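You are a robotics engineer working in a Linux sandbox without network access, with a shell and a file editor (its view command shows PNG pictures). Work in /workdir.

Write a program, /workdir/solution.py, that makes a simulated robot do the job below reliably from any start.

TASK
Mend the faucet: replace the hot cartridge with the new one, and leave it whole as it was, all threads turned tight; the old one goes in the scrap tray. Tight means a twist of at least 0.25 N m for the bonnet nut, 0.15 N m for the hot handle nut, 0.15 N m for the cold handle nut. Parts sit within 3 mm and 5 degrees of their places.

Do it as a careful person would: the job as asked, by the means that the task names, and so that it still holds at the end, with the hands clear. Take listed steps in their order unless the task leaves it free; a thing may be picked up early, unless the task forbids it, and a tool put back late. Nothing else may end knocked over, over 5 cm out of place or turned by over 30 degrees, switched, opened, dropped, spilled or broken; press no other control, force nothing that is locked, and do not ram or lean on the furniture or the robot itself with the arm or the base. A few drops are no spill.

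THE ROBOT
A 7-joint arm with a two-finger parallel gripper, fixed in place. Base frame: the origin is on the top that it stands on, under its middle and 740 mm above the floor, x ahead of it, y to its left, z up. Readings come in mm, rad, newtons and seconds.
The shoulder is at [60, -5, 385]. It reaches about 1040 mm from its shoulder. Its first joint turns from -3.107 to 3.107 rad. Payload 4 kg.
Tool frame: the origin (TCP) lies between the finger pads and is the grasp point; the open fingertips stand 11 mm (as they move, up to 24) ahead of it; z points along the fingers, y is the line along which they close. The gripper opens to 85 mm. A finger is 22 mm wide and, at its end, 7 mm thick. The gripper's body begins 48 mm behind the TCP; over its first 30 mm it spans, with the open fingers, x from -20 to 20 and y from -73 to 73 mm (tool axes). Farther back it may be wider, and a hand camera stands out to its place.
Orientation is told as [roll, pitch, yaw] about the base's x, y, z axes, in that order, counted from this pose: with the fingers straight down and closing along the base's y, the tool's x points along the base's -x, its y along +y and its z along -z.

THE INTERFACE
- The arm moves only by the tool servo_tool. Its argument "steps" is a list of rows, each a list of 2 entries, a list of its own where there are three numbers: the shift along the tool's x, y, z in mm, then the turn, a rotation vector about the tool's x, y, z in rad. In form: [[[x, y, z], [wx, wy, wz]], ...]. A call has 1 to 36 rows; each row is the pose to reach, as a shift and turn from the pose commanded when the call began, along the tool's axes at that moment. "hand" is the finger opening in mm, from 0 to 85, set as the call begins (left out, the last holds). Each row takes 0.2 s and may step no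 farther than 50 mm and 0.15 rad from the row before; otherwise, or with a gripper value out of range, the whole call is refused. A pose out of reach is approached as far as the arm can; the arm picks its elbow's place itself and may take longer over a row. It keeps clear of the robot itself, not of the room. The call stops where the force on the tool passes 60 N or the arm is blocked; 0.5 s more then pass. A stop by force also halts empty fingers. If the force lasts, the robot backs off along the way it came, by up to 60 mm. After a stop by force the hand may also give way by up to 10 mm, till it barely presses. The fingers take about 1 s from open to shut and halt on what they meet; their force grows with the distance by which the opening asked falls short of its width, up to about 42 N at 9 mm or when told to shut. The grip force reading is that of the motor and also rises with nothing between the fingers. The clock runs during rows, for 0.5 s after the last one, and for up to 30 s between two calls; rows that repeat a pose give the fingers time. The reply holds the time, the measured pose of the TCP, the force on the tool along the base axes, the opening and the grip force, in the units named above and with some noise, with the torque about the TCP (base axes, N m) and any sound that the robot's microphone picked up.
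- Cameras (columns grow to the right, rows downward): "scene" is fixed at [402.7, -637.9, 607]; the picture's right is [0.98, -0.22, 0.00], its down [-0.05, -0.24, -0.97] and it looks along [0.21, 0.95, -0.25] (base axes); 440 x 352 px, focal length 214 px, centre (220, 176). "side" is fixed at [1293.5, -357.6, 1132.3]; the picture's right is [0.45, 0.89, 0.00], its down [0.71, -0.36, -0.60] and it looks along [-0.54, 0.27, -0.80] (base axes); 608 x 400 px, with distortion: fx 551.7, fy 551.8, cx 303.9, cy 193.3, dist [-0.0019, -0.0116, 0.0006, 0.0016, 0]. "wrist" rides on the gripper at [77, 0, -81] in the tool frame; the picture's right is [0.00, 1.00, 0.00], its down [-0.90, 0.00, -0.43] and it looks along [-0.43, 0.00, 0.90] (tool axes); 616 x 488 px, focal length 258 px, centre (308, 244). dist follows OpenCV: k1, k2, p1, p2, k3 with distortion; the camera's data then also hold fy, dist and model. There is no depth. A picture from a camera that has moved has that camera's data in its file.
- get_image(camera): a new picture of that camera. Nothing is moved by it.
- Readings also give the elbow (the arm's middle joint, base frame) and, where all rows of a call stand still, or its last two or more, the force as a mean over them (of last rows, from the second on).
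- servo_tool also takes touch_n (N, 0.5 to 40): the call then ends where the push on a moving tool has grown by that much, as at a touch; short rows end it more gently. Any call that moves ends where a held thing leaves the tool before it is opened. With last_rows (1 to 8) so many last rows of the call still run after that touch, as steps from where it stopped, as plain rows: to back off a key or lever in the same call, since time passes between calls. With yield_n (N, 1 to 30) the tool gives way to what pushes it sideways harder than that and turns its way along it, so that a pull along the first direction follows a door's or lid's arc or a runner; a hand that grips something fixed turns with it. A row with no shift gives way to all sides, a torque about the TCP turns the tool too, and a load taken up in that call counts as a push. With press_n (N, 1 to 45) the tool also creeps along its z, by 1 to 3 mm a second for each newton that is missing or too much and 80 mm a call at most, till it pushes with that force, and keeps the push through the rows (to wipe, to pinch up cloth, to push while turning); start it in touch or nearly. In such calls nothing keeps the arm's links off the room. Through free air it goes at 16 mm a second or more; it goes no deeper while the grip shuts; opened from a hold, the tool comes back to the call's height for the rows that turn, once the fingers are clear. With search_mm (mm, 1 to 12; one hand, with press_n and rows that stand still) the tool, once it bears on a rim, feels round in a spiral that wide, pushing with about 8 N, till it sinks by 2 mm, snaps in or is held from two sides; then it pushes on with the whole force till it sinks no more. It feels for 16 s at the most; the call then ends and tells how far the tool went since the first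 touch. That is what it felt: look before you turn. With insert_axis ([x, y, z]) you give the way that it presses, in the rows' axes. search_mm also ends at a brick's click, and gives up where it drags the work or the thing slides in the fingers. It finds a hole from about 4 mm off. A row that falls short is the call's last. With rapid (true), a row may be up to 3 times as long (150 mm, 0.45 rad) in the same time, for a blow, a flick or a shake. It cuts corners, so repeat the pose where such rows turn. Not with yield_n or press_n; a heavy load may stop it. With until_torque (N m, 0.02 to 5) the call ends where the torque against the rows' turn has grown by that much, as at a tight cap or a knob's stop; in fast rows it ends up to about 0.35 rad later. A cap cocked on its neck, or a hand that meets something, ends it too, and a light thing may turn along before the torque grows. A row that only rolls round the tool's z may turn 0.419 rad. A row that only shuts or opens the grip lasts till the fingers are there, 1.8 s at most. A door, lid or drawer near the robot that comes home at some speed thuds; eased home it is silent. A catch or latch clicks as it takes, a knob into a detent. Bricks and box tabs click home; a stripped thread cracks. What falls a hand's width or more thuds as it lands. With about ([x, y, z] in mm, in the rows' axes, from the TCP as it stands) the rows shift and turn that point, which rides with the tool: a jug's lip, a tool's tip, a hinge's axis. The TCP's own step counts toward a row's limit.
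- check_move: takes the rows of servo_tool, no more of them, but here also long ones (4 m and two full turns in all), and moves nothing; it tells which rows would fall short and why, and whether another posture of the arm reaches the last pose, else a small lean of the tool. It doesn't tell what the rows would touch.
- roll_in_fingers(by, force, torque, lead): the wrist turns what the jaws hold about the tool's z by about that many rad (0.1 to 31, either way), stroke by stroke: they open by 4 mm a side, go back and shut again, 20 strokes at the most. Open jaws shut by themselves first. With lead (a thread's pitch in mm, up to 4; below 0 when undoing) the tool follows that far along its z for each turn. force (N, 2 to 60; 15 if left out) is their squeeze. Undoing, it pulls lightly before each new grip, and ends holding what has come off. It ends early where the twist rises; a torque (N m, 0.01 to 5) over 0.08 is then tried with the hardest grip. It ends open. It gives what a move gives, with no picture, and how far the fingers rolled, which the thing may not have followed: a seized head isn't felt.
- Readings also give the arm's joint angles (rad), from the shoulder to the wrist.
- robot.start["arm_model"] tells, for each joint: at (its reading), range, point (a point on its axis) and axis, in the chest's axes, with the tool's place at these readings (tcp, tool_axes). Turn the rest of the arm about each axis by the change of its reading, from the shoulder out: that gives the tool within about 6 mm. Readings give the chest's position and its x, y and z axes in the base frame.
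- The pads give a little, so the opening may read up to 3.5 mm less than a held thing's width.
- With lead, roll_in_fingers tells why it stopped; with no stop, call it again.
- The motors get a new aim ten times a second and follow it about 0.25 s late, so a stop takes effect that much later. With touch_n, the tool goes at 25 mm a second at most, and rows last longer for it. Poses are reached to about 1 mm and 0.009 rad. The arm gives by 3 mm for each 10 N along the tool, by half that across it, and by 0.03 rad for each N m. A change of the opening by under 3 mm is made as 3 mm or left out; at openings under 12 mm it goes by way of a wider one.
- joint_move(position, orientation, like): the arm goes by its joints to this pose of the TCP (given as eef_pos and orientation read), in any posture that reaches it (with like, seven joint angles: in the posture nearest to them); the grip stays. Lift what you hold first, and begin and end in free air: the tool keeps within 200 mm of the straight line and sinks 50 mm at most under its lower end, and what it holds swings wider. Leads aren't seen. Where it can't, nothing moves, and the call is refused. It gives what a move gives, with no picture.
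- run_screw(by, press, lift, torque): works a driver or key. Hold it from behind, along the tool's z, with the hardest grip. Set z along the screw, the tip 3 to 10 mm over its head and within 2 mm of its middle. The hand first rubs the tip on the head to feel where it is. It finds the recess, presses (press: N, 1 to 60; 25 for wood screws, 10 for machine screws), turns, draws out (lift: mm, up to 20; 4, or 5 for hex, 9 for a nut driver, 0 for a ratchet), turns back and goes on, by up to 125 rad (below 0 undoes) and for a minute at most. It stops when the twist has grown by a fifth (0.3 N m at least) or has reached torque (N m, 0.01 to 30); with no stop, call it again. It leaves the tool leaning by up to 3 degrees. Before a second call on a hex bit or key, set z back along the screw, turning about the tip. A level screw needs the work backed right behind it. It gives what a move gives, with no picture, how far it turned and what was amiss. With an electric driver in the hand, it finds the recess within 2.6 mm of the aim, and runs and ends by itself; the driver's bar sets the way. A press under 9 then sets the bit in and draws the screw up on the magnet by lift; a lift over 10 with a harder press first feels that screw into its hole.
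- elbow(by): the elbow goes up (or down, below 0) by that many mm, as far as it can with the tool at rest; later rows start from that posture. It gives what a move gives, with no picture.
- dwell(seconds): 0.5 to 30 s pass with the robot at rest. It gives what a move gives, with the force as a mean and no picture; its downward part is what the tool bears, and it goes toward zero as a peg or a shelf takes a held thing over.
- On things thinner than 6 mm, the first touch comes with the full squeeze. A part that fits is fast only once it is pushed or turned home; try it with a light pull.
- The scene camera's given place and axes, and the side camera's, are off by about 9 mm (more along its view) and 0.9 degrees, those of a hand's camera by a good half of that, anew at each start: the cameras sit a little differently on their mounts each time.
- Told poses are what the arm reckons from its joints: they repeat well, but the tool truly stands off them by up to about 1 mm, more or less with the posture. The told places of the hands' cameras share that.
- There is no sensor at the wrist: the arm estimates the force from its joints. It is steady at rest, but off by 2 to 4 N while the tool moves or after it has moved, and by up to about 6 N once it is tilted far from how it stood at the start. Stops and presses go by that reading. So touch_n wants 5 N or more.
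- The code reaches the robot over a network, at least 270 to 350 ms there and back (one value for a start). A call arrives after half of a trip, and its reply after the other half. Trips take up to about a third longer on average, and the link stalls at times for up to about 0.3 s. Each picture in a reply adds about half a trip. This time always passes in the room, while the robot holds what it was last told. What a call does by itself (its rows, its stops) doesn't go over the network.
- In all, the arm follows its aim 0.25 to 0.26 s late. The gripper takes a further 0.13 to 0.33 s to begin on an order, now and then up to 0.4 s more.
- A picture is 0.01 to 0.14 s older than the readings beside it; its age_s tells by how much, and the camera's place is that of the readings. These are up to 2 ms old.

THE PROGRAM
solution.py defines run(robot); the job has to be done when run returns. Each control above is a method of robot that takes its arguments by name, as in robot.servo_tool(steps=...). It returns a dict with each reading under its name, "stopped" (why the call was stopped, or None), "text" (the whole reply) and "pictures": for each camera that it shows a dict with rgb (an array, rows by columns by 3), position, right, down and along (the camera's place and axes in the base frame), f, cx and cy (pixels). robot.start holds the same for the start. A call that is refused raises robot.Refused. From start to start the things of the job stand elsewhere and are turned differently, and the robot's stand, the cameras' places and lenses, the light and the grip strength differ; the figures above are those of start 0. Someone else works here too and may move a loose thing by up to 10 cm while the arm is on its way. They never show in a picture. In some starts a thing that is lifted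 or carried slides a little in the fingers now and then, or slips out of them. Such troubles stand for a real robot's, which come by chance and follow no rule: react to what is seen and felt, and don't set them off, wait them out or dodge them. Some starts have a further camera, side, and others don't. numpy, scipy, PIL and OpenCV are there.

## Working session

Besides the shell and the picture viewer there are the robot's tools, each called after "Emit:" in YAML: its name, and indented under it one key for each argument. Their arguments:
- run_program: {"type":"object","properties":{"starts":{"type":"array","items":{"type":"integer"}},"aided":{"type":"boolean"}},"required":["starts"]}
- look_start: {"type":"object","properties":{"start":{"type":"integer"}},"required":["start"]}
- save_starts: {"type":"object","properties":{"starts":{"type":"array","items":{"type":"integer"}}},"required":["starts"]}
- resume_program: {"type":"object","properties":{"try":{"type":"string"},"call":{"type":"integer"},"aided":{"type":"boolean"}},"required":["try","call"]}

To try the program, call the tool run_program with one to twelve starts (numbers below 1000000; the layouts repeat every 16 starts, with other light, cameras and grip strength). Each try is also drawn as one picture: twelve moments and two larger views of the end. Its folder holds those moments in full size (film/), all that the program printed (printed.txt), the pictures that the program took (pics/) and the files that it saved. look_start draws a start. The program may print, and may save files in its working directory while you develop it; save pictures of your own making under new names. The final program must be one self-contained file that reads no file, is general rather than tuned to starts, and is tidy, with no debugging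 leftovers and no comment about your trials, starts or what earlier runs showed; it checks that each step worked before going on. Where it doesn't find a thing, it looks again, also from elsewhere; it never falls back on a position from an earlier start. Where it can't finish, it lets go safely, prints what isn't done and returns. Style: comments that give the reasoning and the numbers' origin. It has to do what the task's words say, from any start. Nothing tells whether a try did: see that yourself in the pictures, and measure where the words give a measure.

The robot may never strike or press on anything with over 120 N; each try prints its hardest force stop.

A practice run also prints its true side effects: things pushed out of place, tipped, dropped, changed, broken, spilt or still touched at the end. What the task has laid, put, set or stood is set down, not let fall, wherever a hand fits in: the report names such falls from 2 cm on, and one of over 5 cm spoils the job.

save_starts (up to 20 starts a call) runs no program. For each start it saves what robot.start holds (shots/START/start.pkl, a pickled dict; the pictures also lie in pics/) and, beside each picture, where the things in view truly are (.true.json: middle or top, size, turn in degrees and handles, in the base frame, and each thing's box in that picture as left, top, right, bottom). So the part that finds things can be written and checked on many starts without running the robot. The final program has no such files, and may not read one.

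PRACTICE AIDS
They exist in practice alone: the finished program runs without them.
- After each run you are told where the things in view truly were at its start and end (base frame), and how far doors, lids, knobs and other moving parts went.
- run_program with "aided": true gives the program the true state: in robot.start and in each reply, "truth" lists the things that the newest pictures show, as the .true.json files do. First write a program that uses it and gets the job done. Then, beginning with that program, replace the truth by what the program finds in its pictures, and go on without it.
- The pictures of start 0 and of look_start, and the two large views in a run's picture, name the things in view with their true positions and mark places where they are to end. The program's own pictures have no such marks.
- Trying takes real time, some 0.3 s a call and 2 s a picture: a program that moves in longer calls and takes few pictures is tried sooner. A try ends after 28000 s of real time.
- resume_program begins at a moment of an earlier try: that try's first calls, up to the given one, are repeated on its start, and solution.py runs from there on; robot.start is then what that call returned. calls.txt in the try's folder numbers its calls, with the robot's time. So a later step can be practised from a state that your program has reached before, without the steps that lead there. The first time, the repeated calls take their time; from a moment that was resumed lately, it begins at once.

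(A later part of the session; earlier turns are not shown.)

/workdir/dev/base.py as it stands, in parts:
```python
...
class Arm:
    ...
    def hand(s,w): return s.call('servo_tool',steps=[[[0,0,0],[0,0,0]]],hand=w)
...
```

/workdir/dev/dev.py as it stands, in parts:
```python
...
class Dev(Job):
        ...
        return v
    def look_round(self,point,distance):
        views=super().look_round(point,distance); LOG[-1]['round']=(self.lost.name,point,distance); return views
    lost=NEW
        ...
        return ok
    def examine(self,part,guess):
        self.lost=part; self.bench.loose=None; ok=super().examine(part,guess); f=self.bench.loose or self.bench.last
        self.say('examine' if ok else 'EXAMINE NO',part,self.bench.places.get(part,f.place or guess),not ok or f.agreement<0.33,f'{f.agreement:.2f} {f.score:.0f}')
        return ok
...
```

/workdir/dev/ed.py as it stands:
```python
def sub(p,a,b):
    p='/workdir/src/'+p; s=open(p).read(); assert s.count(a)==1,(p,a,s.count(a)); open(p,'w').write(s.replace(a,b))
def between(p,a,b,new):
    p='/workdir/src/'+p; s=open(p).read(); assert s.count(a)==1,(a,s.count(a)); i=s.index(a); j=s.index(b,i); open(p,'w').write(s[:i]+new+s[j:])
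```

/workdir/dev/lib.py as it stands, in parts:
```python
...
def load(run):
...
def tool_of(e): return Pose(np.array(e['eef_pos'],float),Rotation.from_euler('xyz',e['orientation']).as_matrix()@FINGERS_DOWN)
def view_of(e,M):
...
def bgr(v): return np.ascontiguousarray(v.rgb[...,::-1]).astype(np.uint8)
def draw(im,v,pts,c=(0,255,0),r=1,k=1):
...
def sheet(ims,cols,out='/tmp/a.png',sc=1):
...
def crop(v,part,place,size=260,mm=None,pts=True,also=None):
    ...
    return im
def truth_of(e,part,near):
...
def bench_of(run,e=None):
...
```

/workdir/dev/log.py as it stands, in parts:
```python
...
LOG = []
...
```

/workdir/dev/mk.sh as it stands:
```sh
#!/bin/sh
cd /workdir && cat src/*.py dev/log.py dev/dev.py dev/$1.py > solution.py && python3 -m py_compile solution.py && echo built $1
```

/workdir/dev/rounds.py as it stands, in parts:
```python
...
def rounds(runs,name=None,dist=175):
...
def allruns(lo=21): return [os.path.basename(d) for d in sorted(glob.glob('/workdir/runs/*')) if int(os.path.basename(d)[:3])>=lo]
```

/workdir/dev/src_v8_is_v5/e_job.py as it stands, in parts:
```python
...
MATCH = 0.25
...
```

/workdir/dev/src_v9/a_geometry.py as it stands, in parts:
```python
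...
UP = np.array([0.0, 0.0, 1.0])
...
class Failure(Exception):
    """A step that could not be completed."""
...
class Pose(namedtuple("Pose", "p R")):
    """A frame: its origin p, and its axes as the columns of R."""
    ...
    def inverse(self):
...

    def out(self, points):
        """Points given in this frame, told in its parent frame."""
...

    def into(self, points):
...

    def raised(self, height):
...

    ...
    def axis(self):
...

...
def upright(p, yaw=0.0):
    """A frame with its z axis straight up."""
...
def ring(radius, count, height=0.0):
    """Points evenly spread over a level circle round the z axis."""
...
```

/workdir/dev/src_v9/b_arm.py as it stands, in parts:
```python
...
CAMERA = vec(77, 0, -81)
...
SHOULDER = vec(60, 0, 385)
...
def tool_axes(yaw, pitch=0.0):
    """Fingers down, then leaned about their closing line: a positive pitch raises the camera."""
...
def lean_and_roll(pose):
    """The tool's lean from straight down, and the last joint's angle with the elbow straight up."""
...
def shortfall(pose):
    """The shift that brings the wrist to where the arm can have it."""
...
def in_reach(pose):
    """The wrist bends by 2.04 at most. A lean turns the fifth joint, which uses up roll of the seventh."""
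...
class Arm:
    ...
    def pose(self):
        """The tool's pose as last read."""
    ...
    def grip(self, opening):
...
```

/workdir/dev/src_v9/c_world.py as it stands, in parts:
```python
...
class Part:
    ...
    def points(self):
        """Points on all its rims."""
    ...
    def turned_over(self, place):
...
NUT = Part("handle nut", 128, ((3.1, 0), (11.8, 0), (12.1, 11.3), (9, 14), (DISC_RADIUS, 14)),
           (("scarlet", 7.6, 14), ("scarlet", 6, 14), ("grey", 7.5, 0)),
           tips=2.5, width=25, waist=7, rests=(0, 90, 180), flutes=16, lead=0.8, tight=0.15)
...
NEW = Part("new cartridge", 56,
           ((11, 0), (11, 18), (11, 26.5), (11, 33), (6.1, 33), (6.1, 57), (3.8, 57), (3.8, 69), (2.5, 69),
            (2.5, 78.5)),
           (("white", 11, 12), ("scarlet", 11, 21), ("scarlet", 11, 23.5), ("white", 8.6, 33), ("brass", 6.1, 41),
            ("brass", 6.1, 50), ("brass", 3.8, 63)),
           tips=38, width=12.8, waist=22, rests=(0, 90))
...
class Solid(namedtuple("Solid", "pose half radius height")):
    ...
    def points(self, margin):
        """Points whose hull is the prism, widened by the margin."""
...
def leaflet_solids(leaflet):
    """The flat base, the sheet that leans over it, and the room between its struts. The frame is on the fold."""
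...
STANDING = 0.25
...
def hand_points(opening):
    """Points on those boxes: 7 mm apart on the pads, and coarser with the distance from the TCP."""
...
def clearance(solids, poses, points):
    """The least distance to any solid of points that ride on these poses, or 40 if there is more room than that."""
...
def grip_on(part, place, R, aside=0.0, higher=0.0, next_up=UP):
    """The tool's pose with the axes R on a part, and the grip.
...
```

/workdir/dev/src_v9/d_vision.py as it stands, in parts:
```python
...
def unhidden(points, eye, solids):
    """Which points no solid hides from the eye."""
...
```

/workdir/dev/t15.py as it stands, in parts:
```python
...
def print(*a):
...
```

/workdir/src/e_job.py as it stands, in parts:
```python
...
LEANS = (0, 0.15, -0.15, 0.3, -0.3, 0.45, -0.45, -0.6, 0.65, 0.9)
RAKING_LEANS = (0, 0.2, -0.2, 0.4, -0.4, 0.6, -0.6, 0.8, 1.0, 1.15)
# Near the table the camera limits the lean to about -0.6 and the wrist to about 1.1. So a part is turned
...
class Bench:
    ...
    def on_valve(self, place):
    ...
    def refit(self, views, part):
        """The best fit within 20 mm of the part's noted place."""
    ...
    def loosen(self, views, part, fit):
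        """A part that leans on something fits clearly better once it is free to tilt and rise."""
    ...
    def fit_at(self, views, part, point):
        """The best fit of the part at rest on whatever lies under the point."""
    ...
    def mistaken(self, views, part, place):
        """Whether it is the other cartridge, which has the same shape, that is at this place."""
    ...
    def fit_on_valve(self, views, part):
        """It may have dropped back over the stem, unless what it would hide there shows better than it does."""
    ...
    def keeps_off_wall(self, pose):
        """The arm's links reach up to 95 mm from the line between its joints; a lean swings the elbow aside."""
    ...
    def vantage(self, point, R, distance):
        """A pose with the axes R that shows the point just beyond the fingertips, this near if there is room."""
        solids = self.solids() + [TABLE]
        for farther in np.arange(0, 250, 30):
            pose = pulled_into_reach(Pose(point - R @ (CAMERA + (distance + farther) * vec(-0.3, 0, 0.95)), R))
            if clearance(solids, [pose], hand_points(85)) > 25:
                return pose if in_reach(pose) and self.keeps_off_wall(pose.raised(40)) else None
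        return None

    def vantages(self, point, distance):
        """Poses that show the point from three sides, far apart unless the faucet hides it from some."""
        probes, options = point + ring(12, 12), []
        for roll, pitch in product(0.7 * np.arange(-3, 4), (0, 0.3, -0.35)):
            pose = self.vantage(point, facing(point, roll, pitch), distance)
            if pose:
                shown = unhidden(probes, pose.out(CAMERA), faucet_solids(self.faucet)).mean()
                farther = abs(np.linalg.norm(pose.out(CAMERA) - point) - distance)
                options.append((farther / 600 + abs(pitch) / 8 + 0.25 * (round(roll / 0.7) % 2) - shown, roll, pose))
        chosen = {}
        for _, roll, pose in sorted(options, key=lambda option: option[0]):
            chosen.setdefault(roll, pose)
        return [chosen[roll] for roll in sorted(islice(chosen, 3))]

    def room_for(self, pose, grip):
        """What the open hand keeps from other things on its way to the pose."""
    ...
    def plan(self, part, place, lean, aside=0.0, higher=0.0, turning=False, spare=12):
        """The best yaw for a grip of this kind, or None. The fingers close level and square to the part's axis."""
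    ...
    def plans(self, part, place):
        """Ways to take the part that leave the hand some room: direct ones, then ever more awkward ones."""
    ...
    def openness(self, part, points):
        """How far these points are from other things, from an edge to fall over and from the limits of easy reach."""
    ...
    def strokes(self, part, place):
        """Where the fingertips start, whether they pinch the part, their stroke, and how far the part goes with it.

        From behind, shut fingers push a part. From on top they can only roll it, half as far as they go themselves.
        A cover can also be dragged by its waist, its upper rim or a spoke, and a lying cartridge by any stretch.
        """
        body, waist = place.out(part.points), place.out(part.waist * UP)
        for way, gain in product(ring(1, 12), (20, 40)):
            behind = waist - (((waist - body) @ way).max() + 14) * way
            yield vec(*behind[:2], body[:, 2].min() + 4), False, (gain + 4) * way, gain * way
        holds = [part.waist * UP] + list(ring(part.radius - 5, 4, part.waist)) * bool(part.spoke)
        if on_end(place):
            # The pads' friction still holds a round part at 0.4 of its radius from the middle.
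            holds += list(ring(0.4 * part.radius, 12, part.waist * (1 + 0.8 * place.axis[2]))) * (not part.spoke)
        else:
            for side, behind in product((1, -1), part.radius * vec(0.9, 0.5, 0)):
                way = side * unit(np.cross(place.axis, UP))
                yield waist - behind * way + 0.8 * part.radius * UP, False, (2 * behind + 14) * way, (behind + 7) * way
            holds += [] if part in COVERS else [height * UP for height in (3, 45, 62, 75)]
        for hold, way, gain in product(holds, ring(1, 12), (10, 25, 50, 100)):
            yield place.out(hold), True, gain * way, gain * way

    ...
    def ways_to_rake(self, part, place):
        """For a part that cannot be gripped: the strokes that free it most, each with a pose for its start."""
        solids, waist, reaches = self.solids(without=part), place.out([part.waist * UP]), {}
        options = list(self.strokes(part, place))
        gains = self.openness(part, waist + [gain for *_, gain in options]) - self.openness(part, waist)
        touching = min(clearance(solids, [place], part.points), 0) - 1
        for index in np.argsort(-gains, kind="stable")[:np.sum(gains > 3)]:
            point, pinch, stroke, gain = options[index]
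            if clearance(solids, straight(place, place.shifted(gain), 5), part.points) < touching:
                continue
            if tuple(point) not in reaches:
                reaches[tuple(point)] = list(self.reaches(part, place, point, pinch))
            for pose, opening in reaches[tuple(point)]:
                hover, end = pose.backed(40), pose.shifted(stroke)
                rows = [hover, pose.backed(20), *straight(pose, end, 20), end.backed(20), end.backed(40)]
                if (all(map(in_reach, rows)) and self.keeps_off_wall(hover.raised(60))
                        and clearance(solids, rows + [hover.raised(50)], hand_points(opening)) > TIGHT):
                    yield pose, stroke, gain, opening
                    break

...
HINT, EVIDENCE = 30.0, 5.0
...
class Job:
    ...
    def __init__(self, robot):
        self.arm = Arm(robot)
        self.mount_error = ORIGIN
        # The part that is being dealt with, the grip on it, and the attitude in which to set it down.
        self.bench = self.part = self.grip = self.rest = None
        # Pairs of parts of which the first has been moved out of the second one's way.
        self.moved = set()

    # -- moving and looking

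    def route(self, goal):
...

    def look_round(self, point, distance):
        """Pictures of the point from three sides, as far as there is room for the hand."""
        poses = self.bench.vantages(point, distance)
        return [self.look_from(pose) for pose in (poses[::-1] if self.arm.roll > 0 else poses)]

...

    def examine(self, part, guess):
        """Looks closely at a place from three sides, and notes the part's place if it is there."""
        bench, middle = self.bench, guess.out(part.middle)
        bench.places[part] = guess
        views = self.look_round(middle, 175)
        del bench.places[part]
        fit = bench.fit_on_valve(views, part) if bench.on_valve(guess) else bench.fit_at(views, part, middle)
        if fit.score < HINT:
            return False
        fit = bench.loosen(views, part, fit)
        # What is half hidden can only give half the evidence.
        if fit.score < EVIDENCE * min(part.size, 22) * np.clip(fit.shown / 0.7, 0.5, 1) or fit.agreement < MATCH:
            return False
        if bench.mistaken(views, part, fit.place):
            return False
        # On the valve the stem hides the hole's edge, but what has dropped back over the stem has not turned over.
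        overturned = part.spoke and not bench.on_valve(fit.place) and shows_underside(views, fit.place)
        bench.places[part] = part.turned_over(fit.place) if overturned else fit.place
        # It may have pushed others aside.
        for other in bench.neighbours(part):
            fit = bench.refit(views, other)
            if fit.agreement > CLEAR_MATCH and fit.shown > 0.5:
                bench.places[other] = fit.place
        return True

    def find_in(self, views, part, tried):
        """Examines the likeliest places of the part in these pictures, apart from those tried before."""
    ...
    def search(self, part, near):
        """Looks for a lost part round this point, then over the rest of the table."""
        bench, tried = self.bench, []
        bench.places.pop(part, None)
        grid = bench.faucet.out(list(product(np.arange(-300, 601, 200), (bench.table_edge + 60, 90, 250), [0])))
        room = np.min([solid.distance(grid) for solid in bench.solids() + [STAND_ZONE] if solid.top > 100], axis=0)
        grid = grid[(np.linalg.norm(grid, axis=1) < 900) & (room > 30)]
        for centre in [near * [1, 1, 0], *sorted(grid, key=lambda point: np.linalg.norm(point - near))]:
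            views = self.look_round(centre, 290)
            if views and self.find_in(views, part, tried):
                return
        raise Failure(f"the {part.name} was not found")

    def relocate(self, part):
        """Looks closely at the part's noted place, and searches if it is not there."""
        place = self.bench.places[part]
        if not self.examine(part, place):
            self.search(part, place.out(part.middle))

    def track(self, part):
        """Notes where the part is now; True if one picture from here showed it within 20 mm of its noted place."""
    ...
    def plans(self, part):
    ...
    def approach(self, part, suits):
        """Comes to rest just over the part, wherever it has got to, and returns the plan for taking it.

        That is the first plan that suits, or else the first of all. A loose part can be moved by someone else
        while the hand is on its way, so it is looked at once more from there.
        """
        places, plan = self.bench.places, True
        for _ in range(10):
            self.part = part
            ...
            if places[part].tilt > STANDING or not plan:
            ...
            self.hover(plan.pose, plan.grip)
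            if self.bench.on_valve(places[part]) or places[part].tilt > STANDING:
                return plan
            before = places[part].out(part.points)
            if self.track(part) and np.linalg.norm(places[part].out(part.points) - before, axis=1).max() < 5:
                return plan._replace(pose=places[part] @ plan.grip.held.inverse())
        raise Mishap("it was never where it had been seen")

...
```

```bash
cd /workdir && cat > /tmp/q.py <<'EOF'
exec(open('/workdir/dev/rounds.py').read())
import time
run='073_start218'; F,M,E=load(run); b=bench_of(run,E[-1]); part=NUT
for y in (44,46,48,50,52,54):
  for inv in (0,1):
    place=upright(F.out([13,y,0])); place=part.turned_over(place) if inv else place; b.places[part]=place
    t=time.time(); w=next(b.ways_to_rake(part,place),None)
    print(y,inv,w and (np.round(lean_and_roll(w[0])[0],2),np.round(w[1]),w[3]),round(time.time()-t))
EOF
python3 /tmp/q.py
```

```text
44 0 None 6
44 1 None 6
46 0 None 6
46 1 None 6
48 0 (array([-0.6 ,  0.06,  0.  ]), array([87., 50.,  0.]), 33) 5
48 1 (array([-0.6 ,  0.06,  0.  ]), array([87., 50.,  0.]), 32) 5
50 0 (array([-0.6 ,  0.05,  0.  ]), array([87., 50.,  0.]), 36) 5
50 1 (array([-0.6 ,  0.05,  0.  ]), array([87., 50.,  0.]), 37) 5
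52 0 (array([-0.6 ,  0.05,  0.  ]), array([87., 50.,  0.]), 40) 5
52 1 (array([-0.6 ,  0.05,  0.  ]), array([87., 50.,  0.]), 40) 5
54 0 (array([-0.6 ,  0.06,  0.  ]), array([87., 50.,  0.]), 42) 5
54 1 (array([-0.6 ,  0.06,  0.  ]), array([87., 50.,  0.]), 41) 5
```

```bash
cd /workdir && cat > /tmp/e1.py <<'EOF'
exec(open('dev/ed.py').read())
sub('e_job.py','RAKING_LEANS = (0, 0.2, -0.2, 0.4, -0.4, 0.6, -0.6, 0.8, 1.0, 1.15)','RAKING_LEANS = (0, 0.2, -0.2, 0.4, -0.4, 0.6, -0.6, 0.8, -0.7, 1.0, 1.15)')
sub('e_job.py','''    def vantages(self, point, distance):
        """Poses that show the point from three sides, far apart unless the faucet hides it from some."""
        probes, options = point + ring(12, 12), []
''','''    def vantages(self, points, distance):
        """Poses that show the points from three sides, far apart unless the faucet hides them from some."""
        point, options = points.mean(axis=0), []
''')
sub('e_job.py','shown = unhidden(probes, pose.out(CAMERA)','shown = unhidden(points, pose.out(CAMERA)')
sub('e_job.py','''    def look_round(self, point, distance):
        """Pictures of the point from three sides, as far as there is room for the hand."""
        poses = self.bench.vantages(point, distance)
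''','''    def look_round(self, points, distance):
        """Pictures of the points from three sides, as far as there is room for the hand."""
        poses = self.bench.vantages(points, distance)
''')
between('e_job.py','''    def examine(self, part, guess):''','''        # On the valve the stem hides the hole's edge''','''    def examine(self, part, guess, expected=False):
        """Looks closely at a place from three sides, and notes the part's place if it is there."""
        bench, middle = self.bench, guess.out(part.middle)
        bench.places[part] = guess
        views = self.look_round(guess.out(part.points), 175)
        del bench.places[part]
        fit = bench.fit_on_valve(views, part) if bench.on_valve(guess) else bench.fit_at(views, part, middle)
        if fit.score < HINT:
            return False
        fit = bench.loosen(views, part, fit)
        if fit.agreement < MATCH or bench.mistaken(views, part, fit.place):
            return False
        # Half the evidence will do for what is half hidden, and for what is just where it was expected.
        confirmed = expected and np.linalg.norm(fit.place.out(part.middle) - middle) < 10
        if fit.score < EVIDENCE * min(part.size, 22) * np.clip(fit.shown / 0.7, 0.5, 0.5 if confirmed else 1):
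            self.doubtful.append(fit)
            return False
''')
sub('e_job.py','''        bench, tried = self.bench, []
        bench.places.pop(part, None)
''','''        bench, tried, self.doubtful = self.bench, [], []
        bench.places.pop(part, None)
''')
sub('e_job.py','''            views = self.look_round(centre, 290)
            if views and self.find_in(views, part, tried):
                return
        raise Failure(f"the {part.name} was not found")
''','''            views = self.look_round(centre + ring(12, 12), 290)
            if views and self.find_in(views, part, tried):
                return
        # As it is nowhere else, it is to be expected where it nearly showed.
        best = max(self.doubtful, key=lambda fit: fit.score, default=None)
        if not (best and self.examine(part, best.place, expected=True)):
            raise Failure(f"the {part.name} was not found")
''')
sub('e_job.py','''        if not self.examine(part, place):
''','''        if not self.examine(part, place, expected=True):
''')
sub('e_job.py','''        self.moved = set()
''','''        self.moved = set()
        # The fits of the present search that were too faint to be sure of.
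        self.doubtful = []
''')
s=open('dev/dev.py').read()
s=s.replace("""    def look_round(self,point,distance):
        views=super().look_round(point,distance); LOG[-1]['round']=(self.lost.name,point,distance); return views""","""    def look_round(self,points,distance):
        views=super().look_round(points,distance); LOG[-1]['round']=(self.lost.name,self.mid if distance==175 else points.mean(axis=0),distance); return views""")
s=s.replace("""    def examine(self,part,guess):
        self.lost=part; self.bench.loose=None; ok=super().examine(part,guess)""","""    def examine(self,part,guess,expected=False):
        self.lost=part; self.mid=guess.out(part.middle); self.bench.loose=None; ok=super().examine(part,guess,expected)""")
s=s.replace("not ok or f.agreement<0.33,f'{f.agreement:.2f} {f.score:.0f}')","(not ok and f.score>30) or (ok and f.agreement<0.3),f'{f.agreement:.2f} {f.score:.0f}') if ok or f.score>30 else 0")
open('dev/dev.py','w').write(s)
EOF
python3 /tmp/e1.py; python3 dev/mkresume.py 070_start218 78 10 1
```

```text
built t16
['cross handle', 'trim bell', 'bonnet nut', 'old cartridge', 'new cartridge']
```

Emit:
resume_program:
  try: "070_start218"
  call: 78
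  aided: true

```text
start 218: the program ran to its end; ended at 589 s after 163 calls; force stops 0; side effects: none; picture: runs/076_start218/film.png
truly, at the start (base frame, mm): new cartridge middle [583.0, -102.0, 40.0], turned -109.0 degrees; trim bell middle [299.0, -10.0, 83.0], turned 0.0 degrees; cross handle middle [299.0, -10.0, 121.0], turned 0.0 degrees; trim bell middle [501.0, -10.0, 83.0], turned 0.0 degrees; cross handle middle [501.0, -10.0, 121.0], turned 0.0 degrees; hot handle nut middle [299.0, -10.0, 135.0], turned 0.0 degrees; cold handle nut middle [501.0, -10.0, 135.0], turned 0.0 degrees; scrap tray inside top [684.0, 165.0, 4.0], turned 36.0 degrees
truly, at the end (base frame, mm): new cartridge middle [583.0, -102.0, 40.0], turned -109.0 degrees; trim bell middle [299.0, -10.0, 83.0], turned 0.0 degrees; cross handle middle [299.0, -10.0, 121.0], turned 0.0 degrees; trim bell middle [501.0, -10.0, 83.0], turned 0.0 degrees; cross handle middle [501.0, -10.0, 121.0], turned 0.0 degrees; hot handle nut middle [299.0, -10.0, 135.0], turned -51.0 degrees; cold handle nut middle [501.0, -10.0, 135.0], turned 0.0 degrees; scrap tray inside top [684.0, 165.0, 4.0], turned 36.0 degrees; leaflet middle [323.0, 346.0, 133.0], turned -2.0 degrees
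  12 examine handle nut off [1.0, 1.0, -0.0] t 180 vs 180 0.31 74
  18 examine handle nut off [1.0, 1.0, -0.0] t 180 vs 180 0.28 54
  18 make room handle nut [13.0, 48.0, 7.0]
  28 rake handle nut 180 want 100 gain 99 of 99
  34 examine handle nut off [-0.0, -0.0, -0.0] t 180 vs 180 0.34 156
  43 park handle nut 180 -> 90
While fitting the handle nut: the arm was stopped in free air: out of reach.
  49 park handle nut 107 -> 90
  79 examine handle nut off [-1.0, -1.0, 1.0] t 90 vs 90 0.31 118
  85 examine handle nut off [-2.0, -1.0, 1.0] t 90 vs 90 0.34 137
  91 examine handle nut off [-1.0, -1.0, 1.0] t 90 vs 90 0.33 130
  99 park handle nut 90 -> 0
  111 examine handle nut off [0.0, 0.0, 0.0] t 0 vs 0 0.47 331
  114 track handle nut off [-0.0, -0.0, 0.0] t 0 vs 0 0.41 shown 1.00
  122 in hand handle nut off [-1.0, 0.0, 0.0] t 0 vs 0 moved -0.5 0.37
The faucet is mended.
calls 163 cpu 41
```

```bash
cd /workdir && python3 dev/mkresume.py 070_start222 317 5 1
```

```text
built t16
['new cartridge', 'handle nut', 'cross handle', 'trim bell', 'bonnet nut']
```

Emit:
resume_program:
  try: "070_start222"
  call: 317
  aided: true

```text
start 222: the program ran to its end; ended at 895 s after 50 calls; force stops 0; side effects: none; picture: runs/077_start222/film.png
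truly, at the start (base frame, mm): new cartridge middle [789.0, -155.0, 40.0], turned -132.0 degrees; trim bell middle [399.0, -60.0, 83.0], turned 0.0 degrees; cross handle middle [399.0, -60.0, 121.0], turned 0.0 degrees; trim bell middle [601.0, -60.0, 83.0], turned 0.0 degrees; cross handle middle [601.0, -60.0, 121.0], turned 0.0 degrees; hot handle nut middle [399.0, -60.0, 135.0], turned 0.0 degrees; cold handle nut middle [601.0, -60.0, 135.0], turned 0.0 degrees; scrap tray inside top [793.0, 104.0, 4.0], turned -22.0 degrees
truly, at the end (base frame, mm): new cartridge middle [789.0, -155.0, 40.0], turned -132.0 degrees; trim bell middle [177.0, 49.0, 24.0], turned -145.0 degrees; cross handle middle [404.0, 87.0, 7.0], turned 31.0 degrees; trim bell middle [601.0, -60.0, 83.0], turned 0.0 degrees; cross handle middle [601.0, -60.0, 121.0], turned 0.0 degrees; bonnet nut middle [285.0, 149.0, 15.0], turned -26.0 degrees; hot handle nut middle [314.0, 88.0, 7.0], turned -110.0 degrees; cold handle nut middle [601.0, -60.0, 135.0], turned 0.0 degrees; hot cartridge middle [796.0, 103.0, 15.0], turned 76.0 degrees; scrap tray inside top [793.0, 104.0, 4.0], turned -22.0 degrees; scrap tray middle [793.0, 104.0, 14.0], turned -22.0 degrees; leaflet middle [440.0, 267.0, 133.0], turned -18.0 degrees
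  12 examine old cartridge off [-0.0, -1.0, -0.0] t 90 vs 90 0.33 108
  19 examine old cartridge off [0.0, -1.0, -0.0] t 90 vs 90 0.39 198
  19 make room old cartridge [102.0, 60.0, 11.0]
  27 rake old cartridge 90 want 50 gain 48 of 48
  33 examine old cartridge off [0.0, -1.0, -0.0] t 90 vs 90 0.40 240
  48 track old cartridge off [-2.0, 0.0, -1.0] t 90 vs 88 0.49 shown 1.00
The faucet is mended.
calls 50 cpu 32
```

```bash
cd /workdir && cat > dev/leaf.py <<'EOF'
exec(open('/workdir/dev/rounds.py').read())
for run in allruns(int(sys.argv[1])):
    try: d=pickle.load(open(f'/workdir/runs/{run}/log.pkl','rb'))
    except Exception: continue
    last=None
    for e in d['log']:
        if 'pic' not in e: continue
        t=[t for t in e.get('truth') or [] if t['name']=='leaflet']
        if t:
            c=np.array(t[0]['centre'])
            if last is not None and np.linalg.norm(c-last[1])>0.6:
                print(run,last[0],e['n'],np.round(c-last[1],1),sorted({x['stack'][k] for x in d['log'][last[0]:e['n']] for k in range(len(x['stack'])) if x['stack'][k] in('rake','take','park','examine','search','set_down','lift_off','hover','go_round','unfold','free_hand','back_off')}))
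            last=(e['n'],c)
EOF
python3 dev/leaf.py 59; python3 - <<'EOF'
import pickle
d=pickle.load(open('/workdir/runs/076_start218/log.pkl','rb'))
for e in d['log'][41:56]: print(e['n'],e['call'],e['stack'][:6],e.get('eef_pos'),e.get('joint angles'),e['text'][:200] if ('reach' in e['text'] or e['call']=='check_move') else '')
EOF
```

```text
063_start202 484 494 [0. 1. 0.] ['back_off', 'free_hand', 'lift_off', 'search', 'take']
063_start204 108 129 [0. 1. 0.] ['back_off', 'free_hand', 'go_round', 'hover', 'lift_off', 'park', 'search', 'set_down', 'take']
068_start208 470 482 [0. 1. 0.] ['back_off', 'free_hand', 'lift_off', 'park', 'search', 'set_down']
068_start214 489 499 [0. 1. 0.] ['back_off', 'free_hand', 'lift_off', 'search', 'take']
070_start217 451 464 [-1.  0.  0.] ['free_hand', 'lift_off', 'park', 'search', 'set_down', 'take']
070_start219 120 142 [-8. 11.  0.] ['free_hand', 'go_round', 'hover', 'lift_off', 'park', 'search', 'set_down', 'take']
070_start222 159 180 [1. 5. 0.] ['free_hand', 'go_round', 'hover', 'lift_off', 'park', 'search', 'set_down', 'take']
070_start222 299 319 [0. 2. 0.] ['free_hand', 'go_round', 'hover', 'lift_off', 'search', 'take']
074_start222 106 108 [0. 2. 0.] ['examine']
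42 servo_tool ['servo', 'grip', 'close_on', 'take', 'take_squarely', 'fit'] [404.1, 99.2, 28.2] [0.199, 1.166, -0.503, 1.669, 0.819, 1.114, -0.141] 
43 servo_tool ['servo', 'follow', 'glide', 'lift_off', 'take', 'take_squarely'] [404.1, 99.9, 90.9] [0.168, 1.042, -0.562, 1.695, 0.757, 1.208, -0.101] 
44 check_move ['can_follow', 'manages', '<genexpr>', 'first_manageable', 'park', 'park'] None None every row is in reach
45 servo_tool ['servo', 'follow', 'glide', 'travel', 'set_down', 'park'] [391.3, 181.0, 66.8] [0.48, 1.588, -0.939, 2.316, 1.974, 2.049, -3.051] 
46 servo_tool ['servo', 'follow', 'glide', 'travel', 'set_down', 'park'] [392.8, 180.8, 66.1] [0.48, 1.588, -0.937, 2.311, 1.976, 2.049, -3.056] time: 320.8
eef_pos: [392.8, 180.8, 66.1]
orientation: [0.211, 0.902, 3.093]
contact_force: [-3.1, 0.1, -0.1]
wrist_torque: [0.3, -0.17, -0.08]
opening: 24.8
grasp_force: 32.2
joint angles: [0.48, 1.5
47 servo_tool ['servo', 'follow', 'glide', 'travel', 'set_down', 'park'] [394.4, 187.1, 70.1] [0.438, 1.393, -0.932, 2.265, 1.862, 1.744, -2.698] 
48 dwell ['wait', 'persist', 'persist', 'run', 'run', '<module>'] [394.1, 187.0, 69.8] [0.438, 1.395, -0.932, 2.265, 1.862, 1.745, -2.7] 
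49 servo_tool ['servo', 'follow', 'glide', 'lift_off', 'free_hand', 'persist'] [393.3, 187.0, 133.0] [0.405, 1.241, -1.058, 2.306, 1.716, 1.745, -2.625] 
50 check_move ['can_follow', 'manages', '<genexpr>', 'first_manageable', 'park', 'park'] None None would fall short: row 6, 7, 8, 9, 10, 11, 12, 13 (row 6: joint 6, 7 at its end (1 is at the shoulder); short by 17.0 mm and 0.105 rad; another posture of the arm reaches the last pose)
51 check_move ['can_follow', 'manages', '<genexpr>', 'first_manageable', 'park', 'park'] None None would fall short: row 6, 7, 8, 9, 10, 11, 12, 13 (row 6: joint 6, 7 at its end (1 is at the shoulder); short by 13.0 mm and 0.087 rad; another posture of the arm reaches the last pose)
52 check_move ['can_follow', 'manages', '<genexpr>', 'first_manageable', 'park', 'park'] None None would fall short: row 6, 7, 8, 9, 10, 11, 12, 13 (row 6: joint 6, 7 at its end (1 is at the shoulder); short by 7.0 mm and 0.052 rad; another posture of the arm reaches the last pose)
53 check_move ['can_follow', 'manages', '<genexpr>', 'first_manageable', 'park', 'park'] None None would fall short: row 7, 8, 9, 10, 11, 12, 13 (row 7: joint 6, 7 at its end (1 is at the shoulder); short by 15.0 mm and 0.105 rad; another posture of the arm reaches the last pose)
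54 check_move ['can_follow', 'manages', '<genexpr>', 'first_manageable', 'park', 'park'] None None would fall short: row 7, 8, 9, 10, 11, 12, 13 (row 7: joint 6, 7 at its end (1 is at the shoulder); short by 16.0 mm and 0.105 rad; another posture of the arm reaches the last pose)
55 check_move ['can_follow', 'manages', '<genexpr>', 'first_manageable', 'park', 'park'] None None would fall short: row 7, 8, 9, 10, 11, 12, 13 (row 7: joint 6, 7 at its end (1 is at the shoulder); short by 7.0 mm and 0.052 rad; another posture of the arm reaches the last pose)
56 check_move ['can_follow', 'manages', '<genexpr>', 'first_manageable', 'park', 'park'] None None would fall short: row 7, 8, 9, 10, 11, 12, 13 (row 7: joint 6, 7 at its end (1 is at the shoulder); short by 11.0 mm and 0.07 rad; another posture of the arm reaches the last pose)
```

```bash
cd /workdir && cat > /tmp/q.py <<'EOF'
exec(open('/workdir/dev/rounds.py').read())
run='074_start222'
d=pickle.load(open(f'/workdir/runs/{run}/log.pkl','rb')); F,M,E=load(run); b=bench_of(run)
print('leaflet',b.leaflet.p,np.degrees(b.leaflet.yaw),b.leaflet.out([0,95,133]))
for e in d['log'][100:111]:
    if 'eef_pos' in e:
        T=tool_of(e); print(e['n'],e['rows'],e['stack'][2:7],e['eef_pos'],e['orientation'],e['contact_force'],e['elbow'],round(clearance(leaflet_solids(b.leaflet),[T],hand_points(round(e['opening']))),1))
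    else: print(e['n'],[(t['centre'],t.get('yaw',t.get('turn'))) for t in e.get('truth') or [] if t['name']=='leaflet'])
print([t for t in d['log'][107]['truth'] if t['name']=='leaflet'])
ims=[]
for e in E:
    if e['n'] in (104,106,108,110):
        v=view_of(e,M); im=bgr(v)
        for s in leaflet_solids(b.leaflet): draw(im,v,s.points(0))
        ims.append(im)
sheet(ims,2)
EOF
python3 /tmp/q.py
```

```text
leaflet [404.635537 170.225287   0.      ] -18.830980165382588 [435.29940017 260.14039975 133.        ]
101 16 ['glide', 'travel', 'look_from', 'look_round', 'look_round'] [703.1, -149.2, 194.0] [0.002, 0.002, -1.986] [0.1, -0.5, 1.4] [409.1, -91.0, 601.1] 40.0
102 []
103 19 ['glide', 'travel', 'look_from', 'look_round', 'look_round'] [616.7, 89.4, 115.1] [0.0, 0.298, -1.5] [0.1, 1.3, -0.1] [399.9, -64.2, 624.2] 32.5
104 [([440.0, 267.0, 133.0], -18.0)]
105 19 ['glide', 'travel', 'look_from', 'look_round', 'look_round'] [566.5, 126.2, 174.8] [0.0, 0.3, -2.894] [-0.6, -0.4, 1.1] [292.0, 90.9, 724.0] 40.0
106 [([440.0, 267.0, 133.0], -18.0)]
107 23 ['glide', 'travel', 'look_from', 'look_round', 'look_round'] [615.2, 131.9, 99.4] [-0.004, -0.351, 1.986] [-0.9, -0.3, 1.1] [418.0, 92.9, 584.9] -2.3
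108 [([440.0, 269.0, 133.0], -18.0)]
109 18 ['glide', 'travel', 'look_from', 'look_round', 'look_round'] [475.8, 12.2, 160.7] [-0.002, 0.002, 1.712] [0.5, 0.1, 1.6] [301.0, 128.1, 705.1] 40.0
110 [([440.0, 269.0, 133.0], -18.0)]
111 19 ['glide', 'travel', 'look_from', 'look_round', 'look_round'] [431.7, -10.2, 148.8] [-0.002, 0.297, 3.115] [1.2, -0.5, 0.8] [267.1, -21.0, 750.1] 40.0
[{'name': 'leaflet', 'centre': [440.0, 269.0, 133.0], 'size': [420.0, 193.0, 265.0], 'yaw': -18.0, 'tilt': 0, 'foot_top_z': [0.0, 265.0]}]
```

View /tmp/a.png

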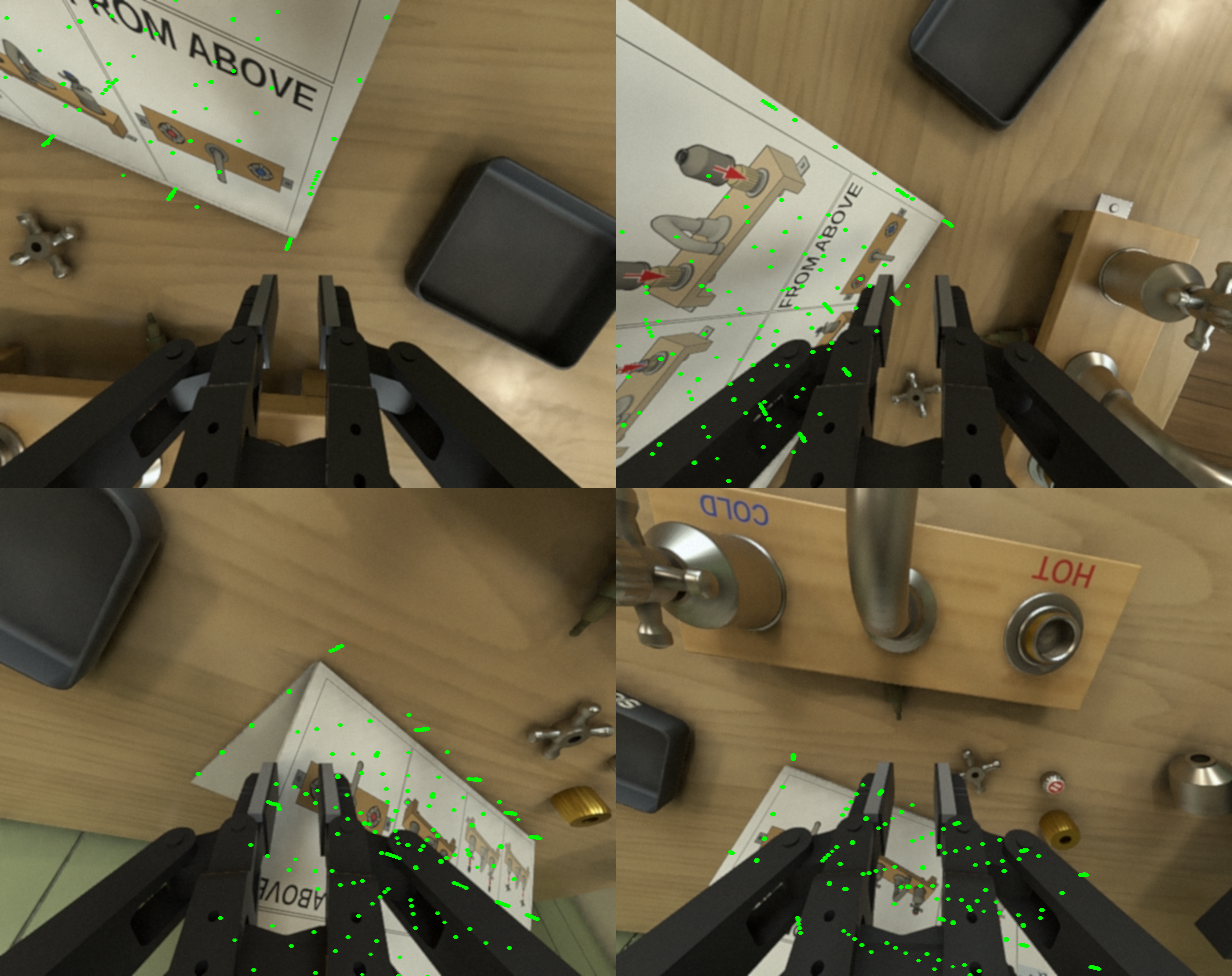

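```bash
cd /workdir && cat > /tmp/e1.py <<'EOF'
exec(open('dev/ed.py').read())
sub('e_job.py','''            if clearance(solids, [pose], hand_points(85)) > 25:
''','''            if all(clearance(solids, [pose], hand_points(opening)) > 25 for opening in (85, 0)):
''')
EOF
python3 /tmp/e1.py; cat runs/070_start217/printed.txt | cut -c1-170
cat > /tmp/q.py <<'EOF'
exec(open('/workdir/dev/rounds.py').read())
run='070_start217'
d=pickle.load(open(f'/workdir/runs/{run}/log.pkl','rb')); F,M,E=load(run)
ims=[]
for e in E:
    if 'track' in e['stack'] and 'new cartridge' in e['places'] and 'search' not in e['stack'] and 'approach' in e['stack'] and e.get('fits') and e['fits'][0][0]=='new cartridge':
        b=bench_of(run,e); v=view_of(e,M); f=b.refit([v],NEW); t=truth_of(e,NEW,f.place.p)
        print(e['n'],np.round(F.into(b.places[NEW].p)),np.round(F.into(f.place.p)),np.round(f[1:],2),t and np.round(F.into(t['centre'])))
        ims+=[crop(v,NEW,f.place,200,110,pts=k) for k in (0,1)]
ims+=[cv2.resize(bgr(view_of(e,M)),(200,200)) for e in E[-2:]]
sheet(ims,6)
EOF
python3 /tmp/q.py
```

```text
   85 search handle nut from [-130, -18, 145] at ([-92, -33, 7], 180) calls 23 
   131 search cross handle from [-85, 87, 180] at ([-144, 98, 7], 180) calls 23 
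   176 search trim bell from [-47, -30, 180] at ([-141, -80, 24], 91) calls 23 
   252 search bonnet nut from [271, 62, 200] at ([244, 88, 19], 90) calls 22 
   299 search old cartridge from [126, -22, 212] at ([20, 114, 11], 90) calls 28 
   375 search new cartridge from None at ([62, 58, 39], 0) calls 21 
  375 TRACK LOST new cartridge [22.07, 0.23, 0.64]
   399 search new cartridge from None at ([62, 58, 39], 0) calls 21 
  399 TRACK LOST new cartridge [24.08, 0.25, 0.64]
   423 search new cartridge from None at ([62, 58, 39], 0) calls 21 
  423 TRACK LOST new cartridge [25.96, 0.23, 0.65]
  447 track new cartridge off [1.0, -1.0, 1.0] t 0 vs 0 0.30 shown 0.59
   461 search new cartridge from [155, 83, 80] at ([175, 86, 11], 90) calls 22 
  493 make room new cartridge [175.0, 86.0, 11.0]
  517 park bonnet nut 90 -> 90
  549 make room new cartridge [175.0, 86.0, 11.0]
  559 rake new cartridge 90 want 50 gain 44 of 45
  571 make room new cartridge [130.0, 88.0, 11.0]
  582 rake new cartridge 90 want 25 gain 25 of 25
  596 make room new cartridge [113.0, 106.0, 11.0]
Stopped: the hand cannot get at the new cartridge. Not done: fitting the new cartridge, fitting the bonnet nut, fitting the trim bell, fitting the cross handle, fitting t
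calls 598 cpu 287
375 [62. 58.  0.] [63. 60.  0.] [22.07  0.23  0.64] [62. 58. 40.]
399 [62. 58.  0.] [62. 60.  0.] [24.08  0.25  0.64] [62. 58. 40.]
423 [62. 58.  0.] [62. 60.  0.] [25.96  0.23  0.65] [62. 58. 40.]
447 [62. 58.  0.] [62. 59.  0.] [30.27  0.3   0.59] [62. 58. 40.]
```

View /tmp/a.png

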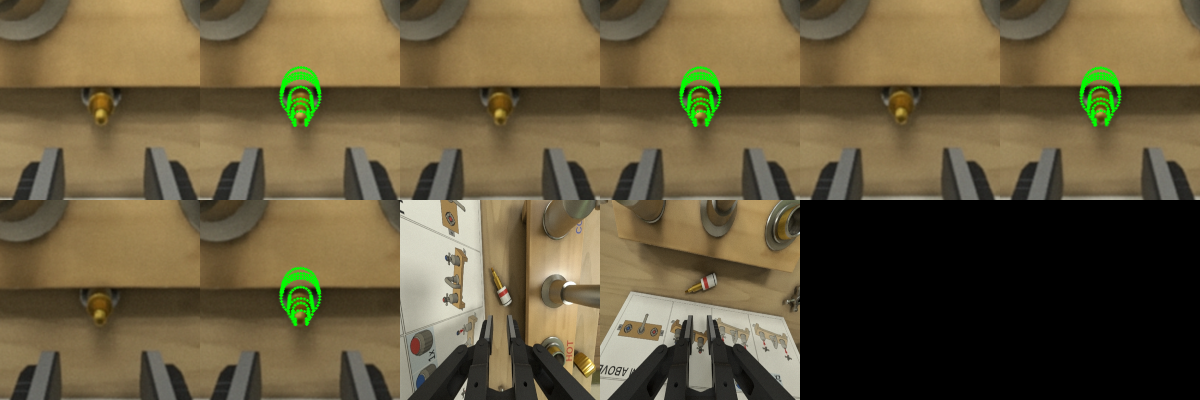

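```bash
cd /workdir && cat > /tmp/q.py <<'EOF'
exec(open('/workdir/dev/rounds.py').read())
run='070_start217'
d=pickle.load(open(f'/workdir/runs/{run}/log.pkl','rb')); F,M,E=load(run); b=bench_of(run,E[-1]); part=NEW
place=Pose(*[n for e in E for n in e.get('notes',[])][-1][2]); b.places[part]=place
print(F.p,np.degrees(F.yaw),F.into(SHOULDER),F.into(b.leaflet.p),np.degrees(b.leaflet.yaw-F.yaw),{p.name:np.round(F.into(x.out(p.middle))).tolist() for p,x in b.places.items()},F.R.T@place.axis)
for p in list(b.plans(part,place))[:12]: print(np.round(lean_and_roll(p.pose)[0],2),round(lean_and_roll(p.pose)[1],2),p.room,p.direct)
for lean in (0,.3,-.3):
  for k in (0,1):
    R=tool_axes(np.arctan2(*place.axis[1::-1])+k*np.pi,lean); pose,g=grip_on(part,place,R)
    print(lean,k,in_reach(pose),round(lean_and_roll(pose)[1],2),b.keeps_off_wall(pose.raised(100)),b.room_for(pose,g),np.round(shortfall(pose)))
for e in d['log'][586:]: print(e['n'],e['call'],e['stack'][:5],e['text'][:150] if e['call']=='check_move' else '')
EOF
python3 /tmp/q.py
```

```text
[395.06708092 169.15428891   0.        ] 45.041610986576124 [-356.45305371  117.57696488  385.        ] [ 71. 144.   0.] -0.2864788975654246 {'handle nut': [-92.0, -33.0, 7.0], 'cross handle': [-144.0, 98.0, 7.0], 'trim bell': [-141.0, -80.0, 24.0], 'old cartridge': [414.0, -41.0, 15.0], 'bonnet nut': [-55.0, -108.0, 19.0], 'new cartridge': [113.0, 106.0, 11.0]} [8.78214388e-01 4.78267173e-01 2.22044605e-16]
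0 0 False -2.6 True -inf [0. 0. 0.]
0 1 True 0.54 True -3.629466117446711 [0. 0. 0.]
0.3 0 False -2.69 True -inf [0. 0. 0.]
0.3 1 True 0.67 True -8.632927611990795 [0. 0. 0.]
-0.3 0 False -2.47 True -inf [0. 0. 0.]
-0.3 1 True 0.45 True -3.4748099675559714 [0. 0. 0.]
587 servo_tool ['servo', 'rigged', 'follow', 'glide', 'travel'] 
588 servo_tool ['servo', 'rigged', 'follow', 'glide', 'travel'] 
589 servo_tool ['servo', 'rigged', 'follow', 'glide', 'travel'] 
590 servo_tool ['servo', 'rigged', 'follow', 'glide', 'travel'] 
591 get_image ['picture', 'look', 'look', 'look_from', 'look_round'] 
592 servo_tool ['servo', 'rigged', 'follow', 'glide', 'travel'] 
593 servo_tool ['servo', 'rigged', 'follow', 'glide', 'travel'] 
594 servo_tool ['servo', 'rigged', 'follow', 'glide', 'travel'] 
595 servo_tool ['servo', 'rigged', 'follow', 'glide', 'travel'] 
596 get_image ['picture', 'look', 'look', 'look_from', 'look_round'] 
597 servo_tool ['servo', 'rigged', 'grip', 'stand_clear', 'run'] 
598 servo_tool ['servo', 'rigged', 'follow', 'stand_clear', 'run'] 
```

```bash
cd /workdir && cat > /tmp/e1.py <<'EOF'
exec(open('dev/ed.py').read())
sub('e_job.py','''        body, waist = place.out(part.points), place.out(part.waist * UP)
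        for way, gain in product(ring(1, 12), (20, 40)):
''','''        body, waist, ways = place.out(part.points), place.out(part.waist * UP), ring(1, 12) @ self.faucet.R.T
        for way, gain in product(ways, (20, 40)):
''')
sub('e_job.py','product(holds, ring(1, 12), (10, 25, 50, 100))','product(holds, ways, (10, 25, 50, 100, 180))')
sub('e_job.py','''        gains = self.openness(part, waist + [gain for *_, gain in options]) - self.openness(part, waist)
        touching = min(clearance(solids, [place], part.points), 0) - 1
        for index in np.argsort(-gains, kind="stable")[:np.sum(gains > 3)]:
''','''        _, pinches, _, gains = map(np.array, zip(*options))
        # Even a pinch that gains no room is worth a try, as it turns the part to suit the hand.
        worth = self.openness(part, waist + gains) - self.openness(part, waist) + 6 * pinches
        worth -= 0.05 * np.linalg.norm(gains, axis=1)
        touching = min(clearance(solids, [place], part.points), 0) - 1
        for index in np.argsort(-worth, kind="stable")[:np.sum(worth > 2)]:
''')
sub('e_job.py','''        places, plan = self.bench.places, True
''','''        places, plan, vouched = self.bench.places, True, False
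''')
sub('e_job.py','''            if self.bench.on_valve(places[part]) or places[part].tilt > STANDING:
                return plan
            before = places[part].out(part.points)
            if self.track(part) and np.linalg.norm(places[part].out(part.points) - before, axis=1).max() < 5:
                return plan._replace(pose=places[part] @ plan.grip.held.inverse())
''','''            if self.bench.on_valve(places[part]) or places[part].tilt > STANDING or vouched:
                return plan
            before, seen = places[part], self.track(part)
            if seen and np.linalg.norm(places[part].out(part.points) - before.out(part.points), axis=1).max() < 5:
                return plan._replace(pose=places[part] @ plan.grip.held.inverse())
            # If the search has found it in the same place, it only shows badly from here.
            vouched = not seen and np.linalg.norm(places[part].p - before.p) < 3
''')
EOF
python3 /tmp/e1.py; python3 dev/mkresume.py 070_start217 582 6 1
```

```text
built t16
['handle nut', 'cross handle', 'trim bell', 'old cartridge', 'bonnet nut', 'new cartridge']
```

Emit:
resume_program:
  try: "070_start217"
  call: 582
  aided: true

```text
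start 217: the program ran to its end; ended at 1885 s after 293 calls; force stops 0; side effects: faucet hot bell was dropped, not set down; faucet hot handle was dropped, not set down; faucet hot bonnet was dropped, not set down; faucet worn cartridge was dropped, not set down; picture: runs/078_start217/film.png
truly, at the start (base frame, mm): new cartridge middle [398.0, 254.0, 40.0], turned 173.0 degrees; trim bell middle [395.0, 169.0, 83.0], turned 45.0 degrees; cross handle middle [395.0, 169.0, 121.0], turned 45.0 degrees; trim bell middle [538.0, 312.0, 83.0], turned 45.0 degrees; cross handle middle [538.0, 312.0, 121.0], turned 45.0 degrees; hot handle nut middle [395.0, 169.0, 135.0], turned 45.0 degrees; cold handle nut middle [538.0, 312.0, 135.0], turned 45.0 degrees; scrap tray inside top [714.0, 430.0, 4.0], turned 74.0 degrees
truly, at the end (base frame, mm): new cartridge middle [396.0, 169.0, 96.0], turned -78.0 degrees; trim bell middle [352.0, 13.0, 24.0], turned -17.0 degrees; cross handle middle [224.0, 137.0, 7.0], turned 156.0 degrees; trim bell middle [538.0, 312.0, 83.0], turned 45.0 degrees; cross handle middle [538.0, 312.0, 121.0], turned 45.0 degrees; bonnet nut middle [432.0, 55.0, 19.0], turned 83.0 degrees; hot handle nut middle [353.0, 81.0, 7.0], turned -93.0 degrees; cold handle nut middle [538.0, 312.0, 135.0], turned 45.0 degrees; hot cartridge middle [717.0, 433.0, 15.0], turned 89.0 degrees; scrap tray inside top [714.0, 430.0, 4.0], turned 74.0 degrees; leaflet middle [276.0, 392.0, 133.0], turned 45.0 degrees
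  25 examine new cartridge off [-0.0, -0.0, -0.0] t 90 vs 90 0.49 442
  37 examine new cartridge off [0.0, -0.0, -0.0] t 90 vs 90 0.50 439
  37 make room new cartridge [113.0, 106.0, 11.0]
  47 rake new cartridge 90 want 10 gain 15 of 15
  61 examine new cartridge off [0.0, -1.0, -0.0] t 90 vs 90 0.49 437
While fitting the new cartridge: it slipped out of the fingers.
  103 examine new cartridge off [-0.0, -1.0, -0.0] t 90 vs 90 0.51 438
  115 examine new cartridge off [-0.0, -1.0, -0.0] t 90 vs 90 0.50 437
  115 make room new cartridge [108.0, 83.0, 11.0]
  128 rake new cartridge 90 want 25 gain 36 of 45
  139 examine new cartridge off [1.0, -1.0, -0.0] t 90 vs 90 0.48 370
  139 make room new cartridge [151.0, 79.0, 11.0]
  154 rake new cartridge 90 want 25 gain 25 of 25
  165 examine new cartridge off [-0.0, -1.0, -0.0] t 90 vs 90 0.49 454
  179 park new cartridge 90 -> 90
  202 examine new cartridge off [-1.0, 1.0, -0.0] t 90 vs 90 0.52 489
  212 examine new cartridge off [-1.0, 1.0, -0.0] t 90 vs 90 0.52 481
  227 park new cartridge 90 -> 0
  253 examine new cartridge off [0.0, 0.0, 1.0] t 0 vs 0 0.47 354
  259 track new cartridge off [0.0, 0.0, 1.0] t 0 vs 0 0.53 shown 1.00
  273 in hand new cartridge off [0.0, -0.0, -0.0] t 0 vs 0 moved -0.4 0.53
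The faucet is mended.
calls 293 cpu 87
```

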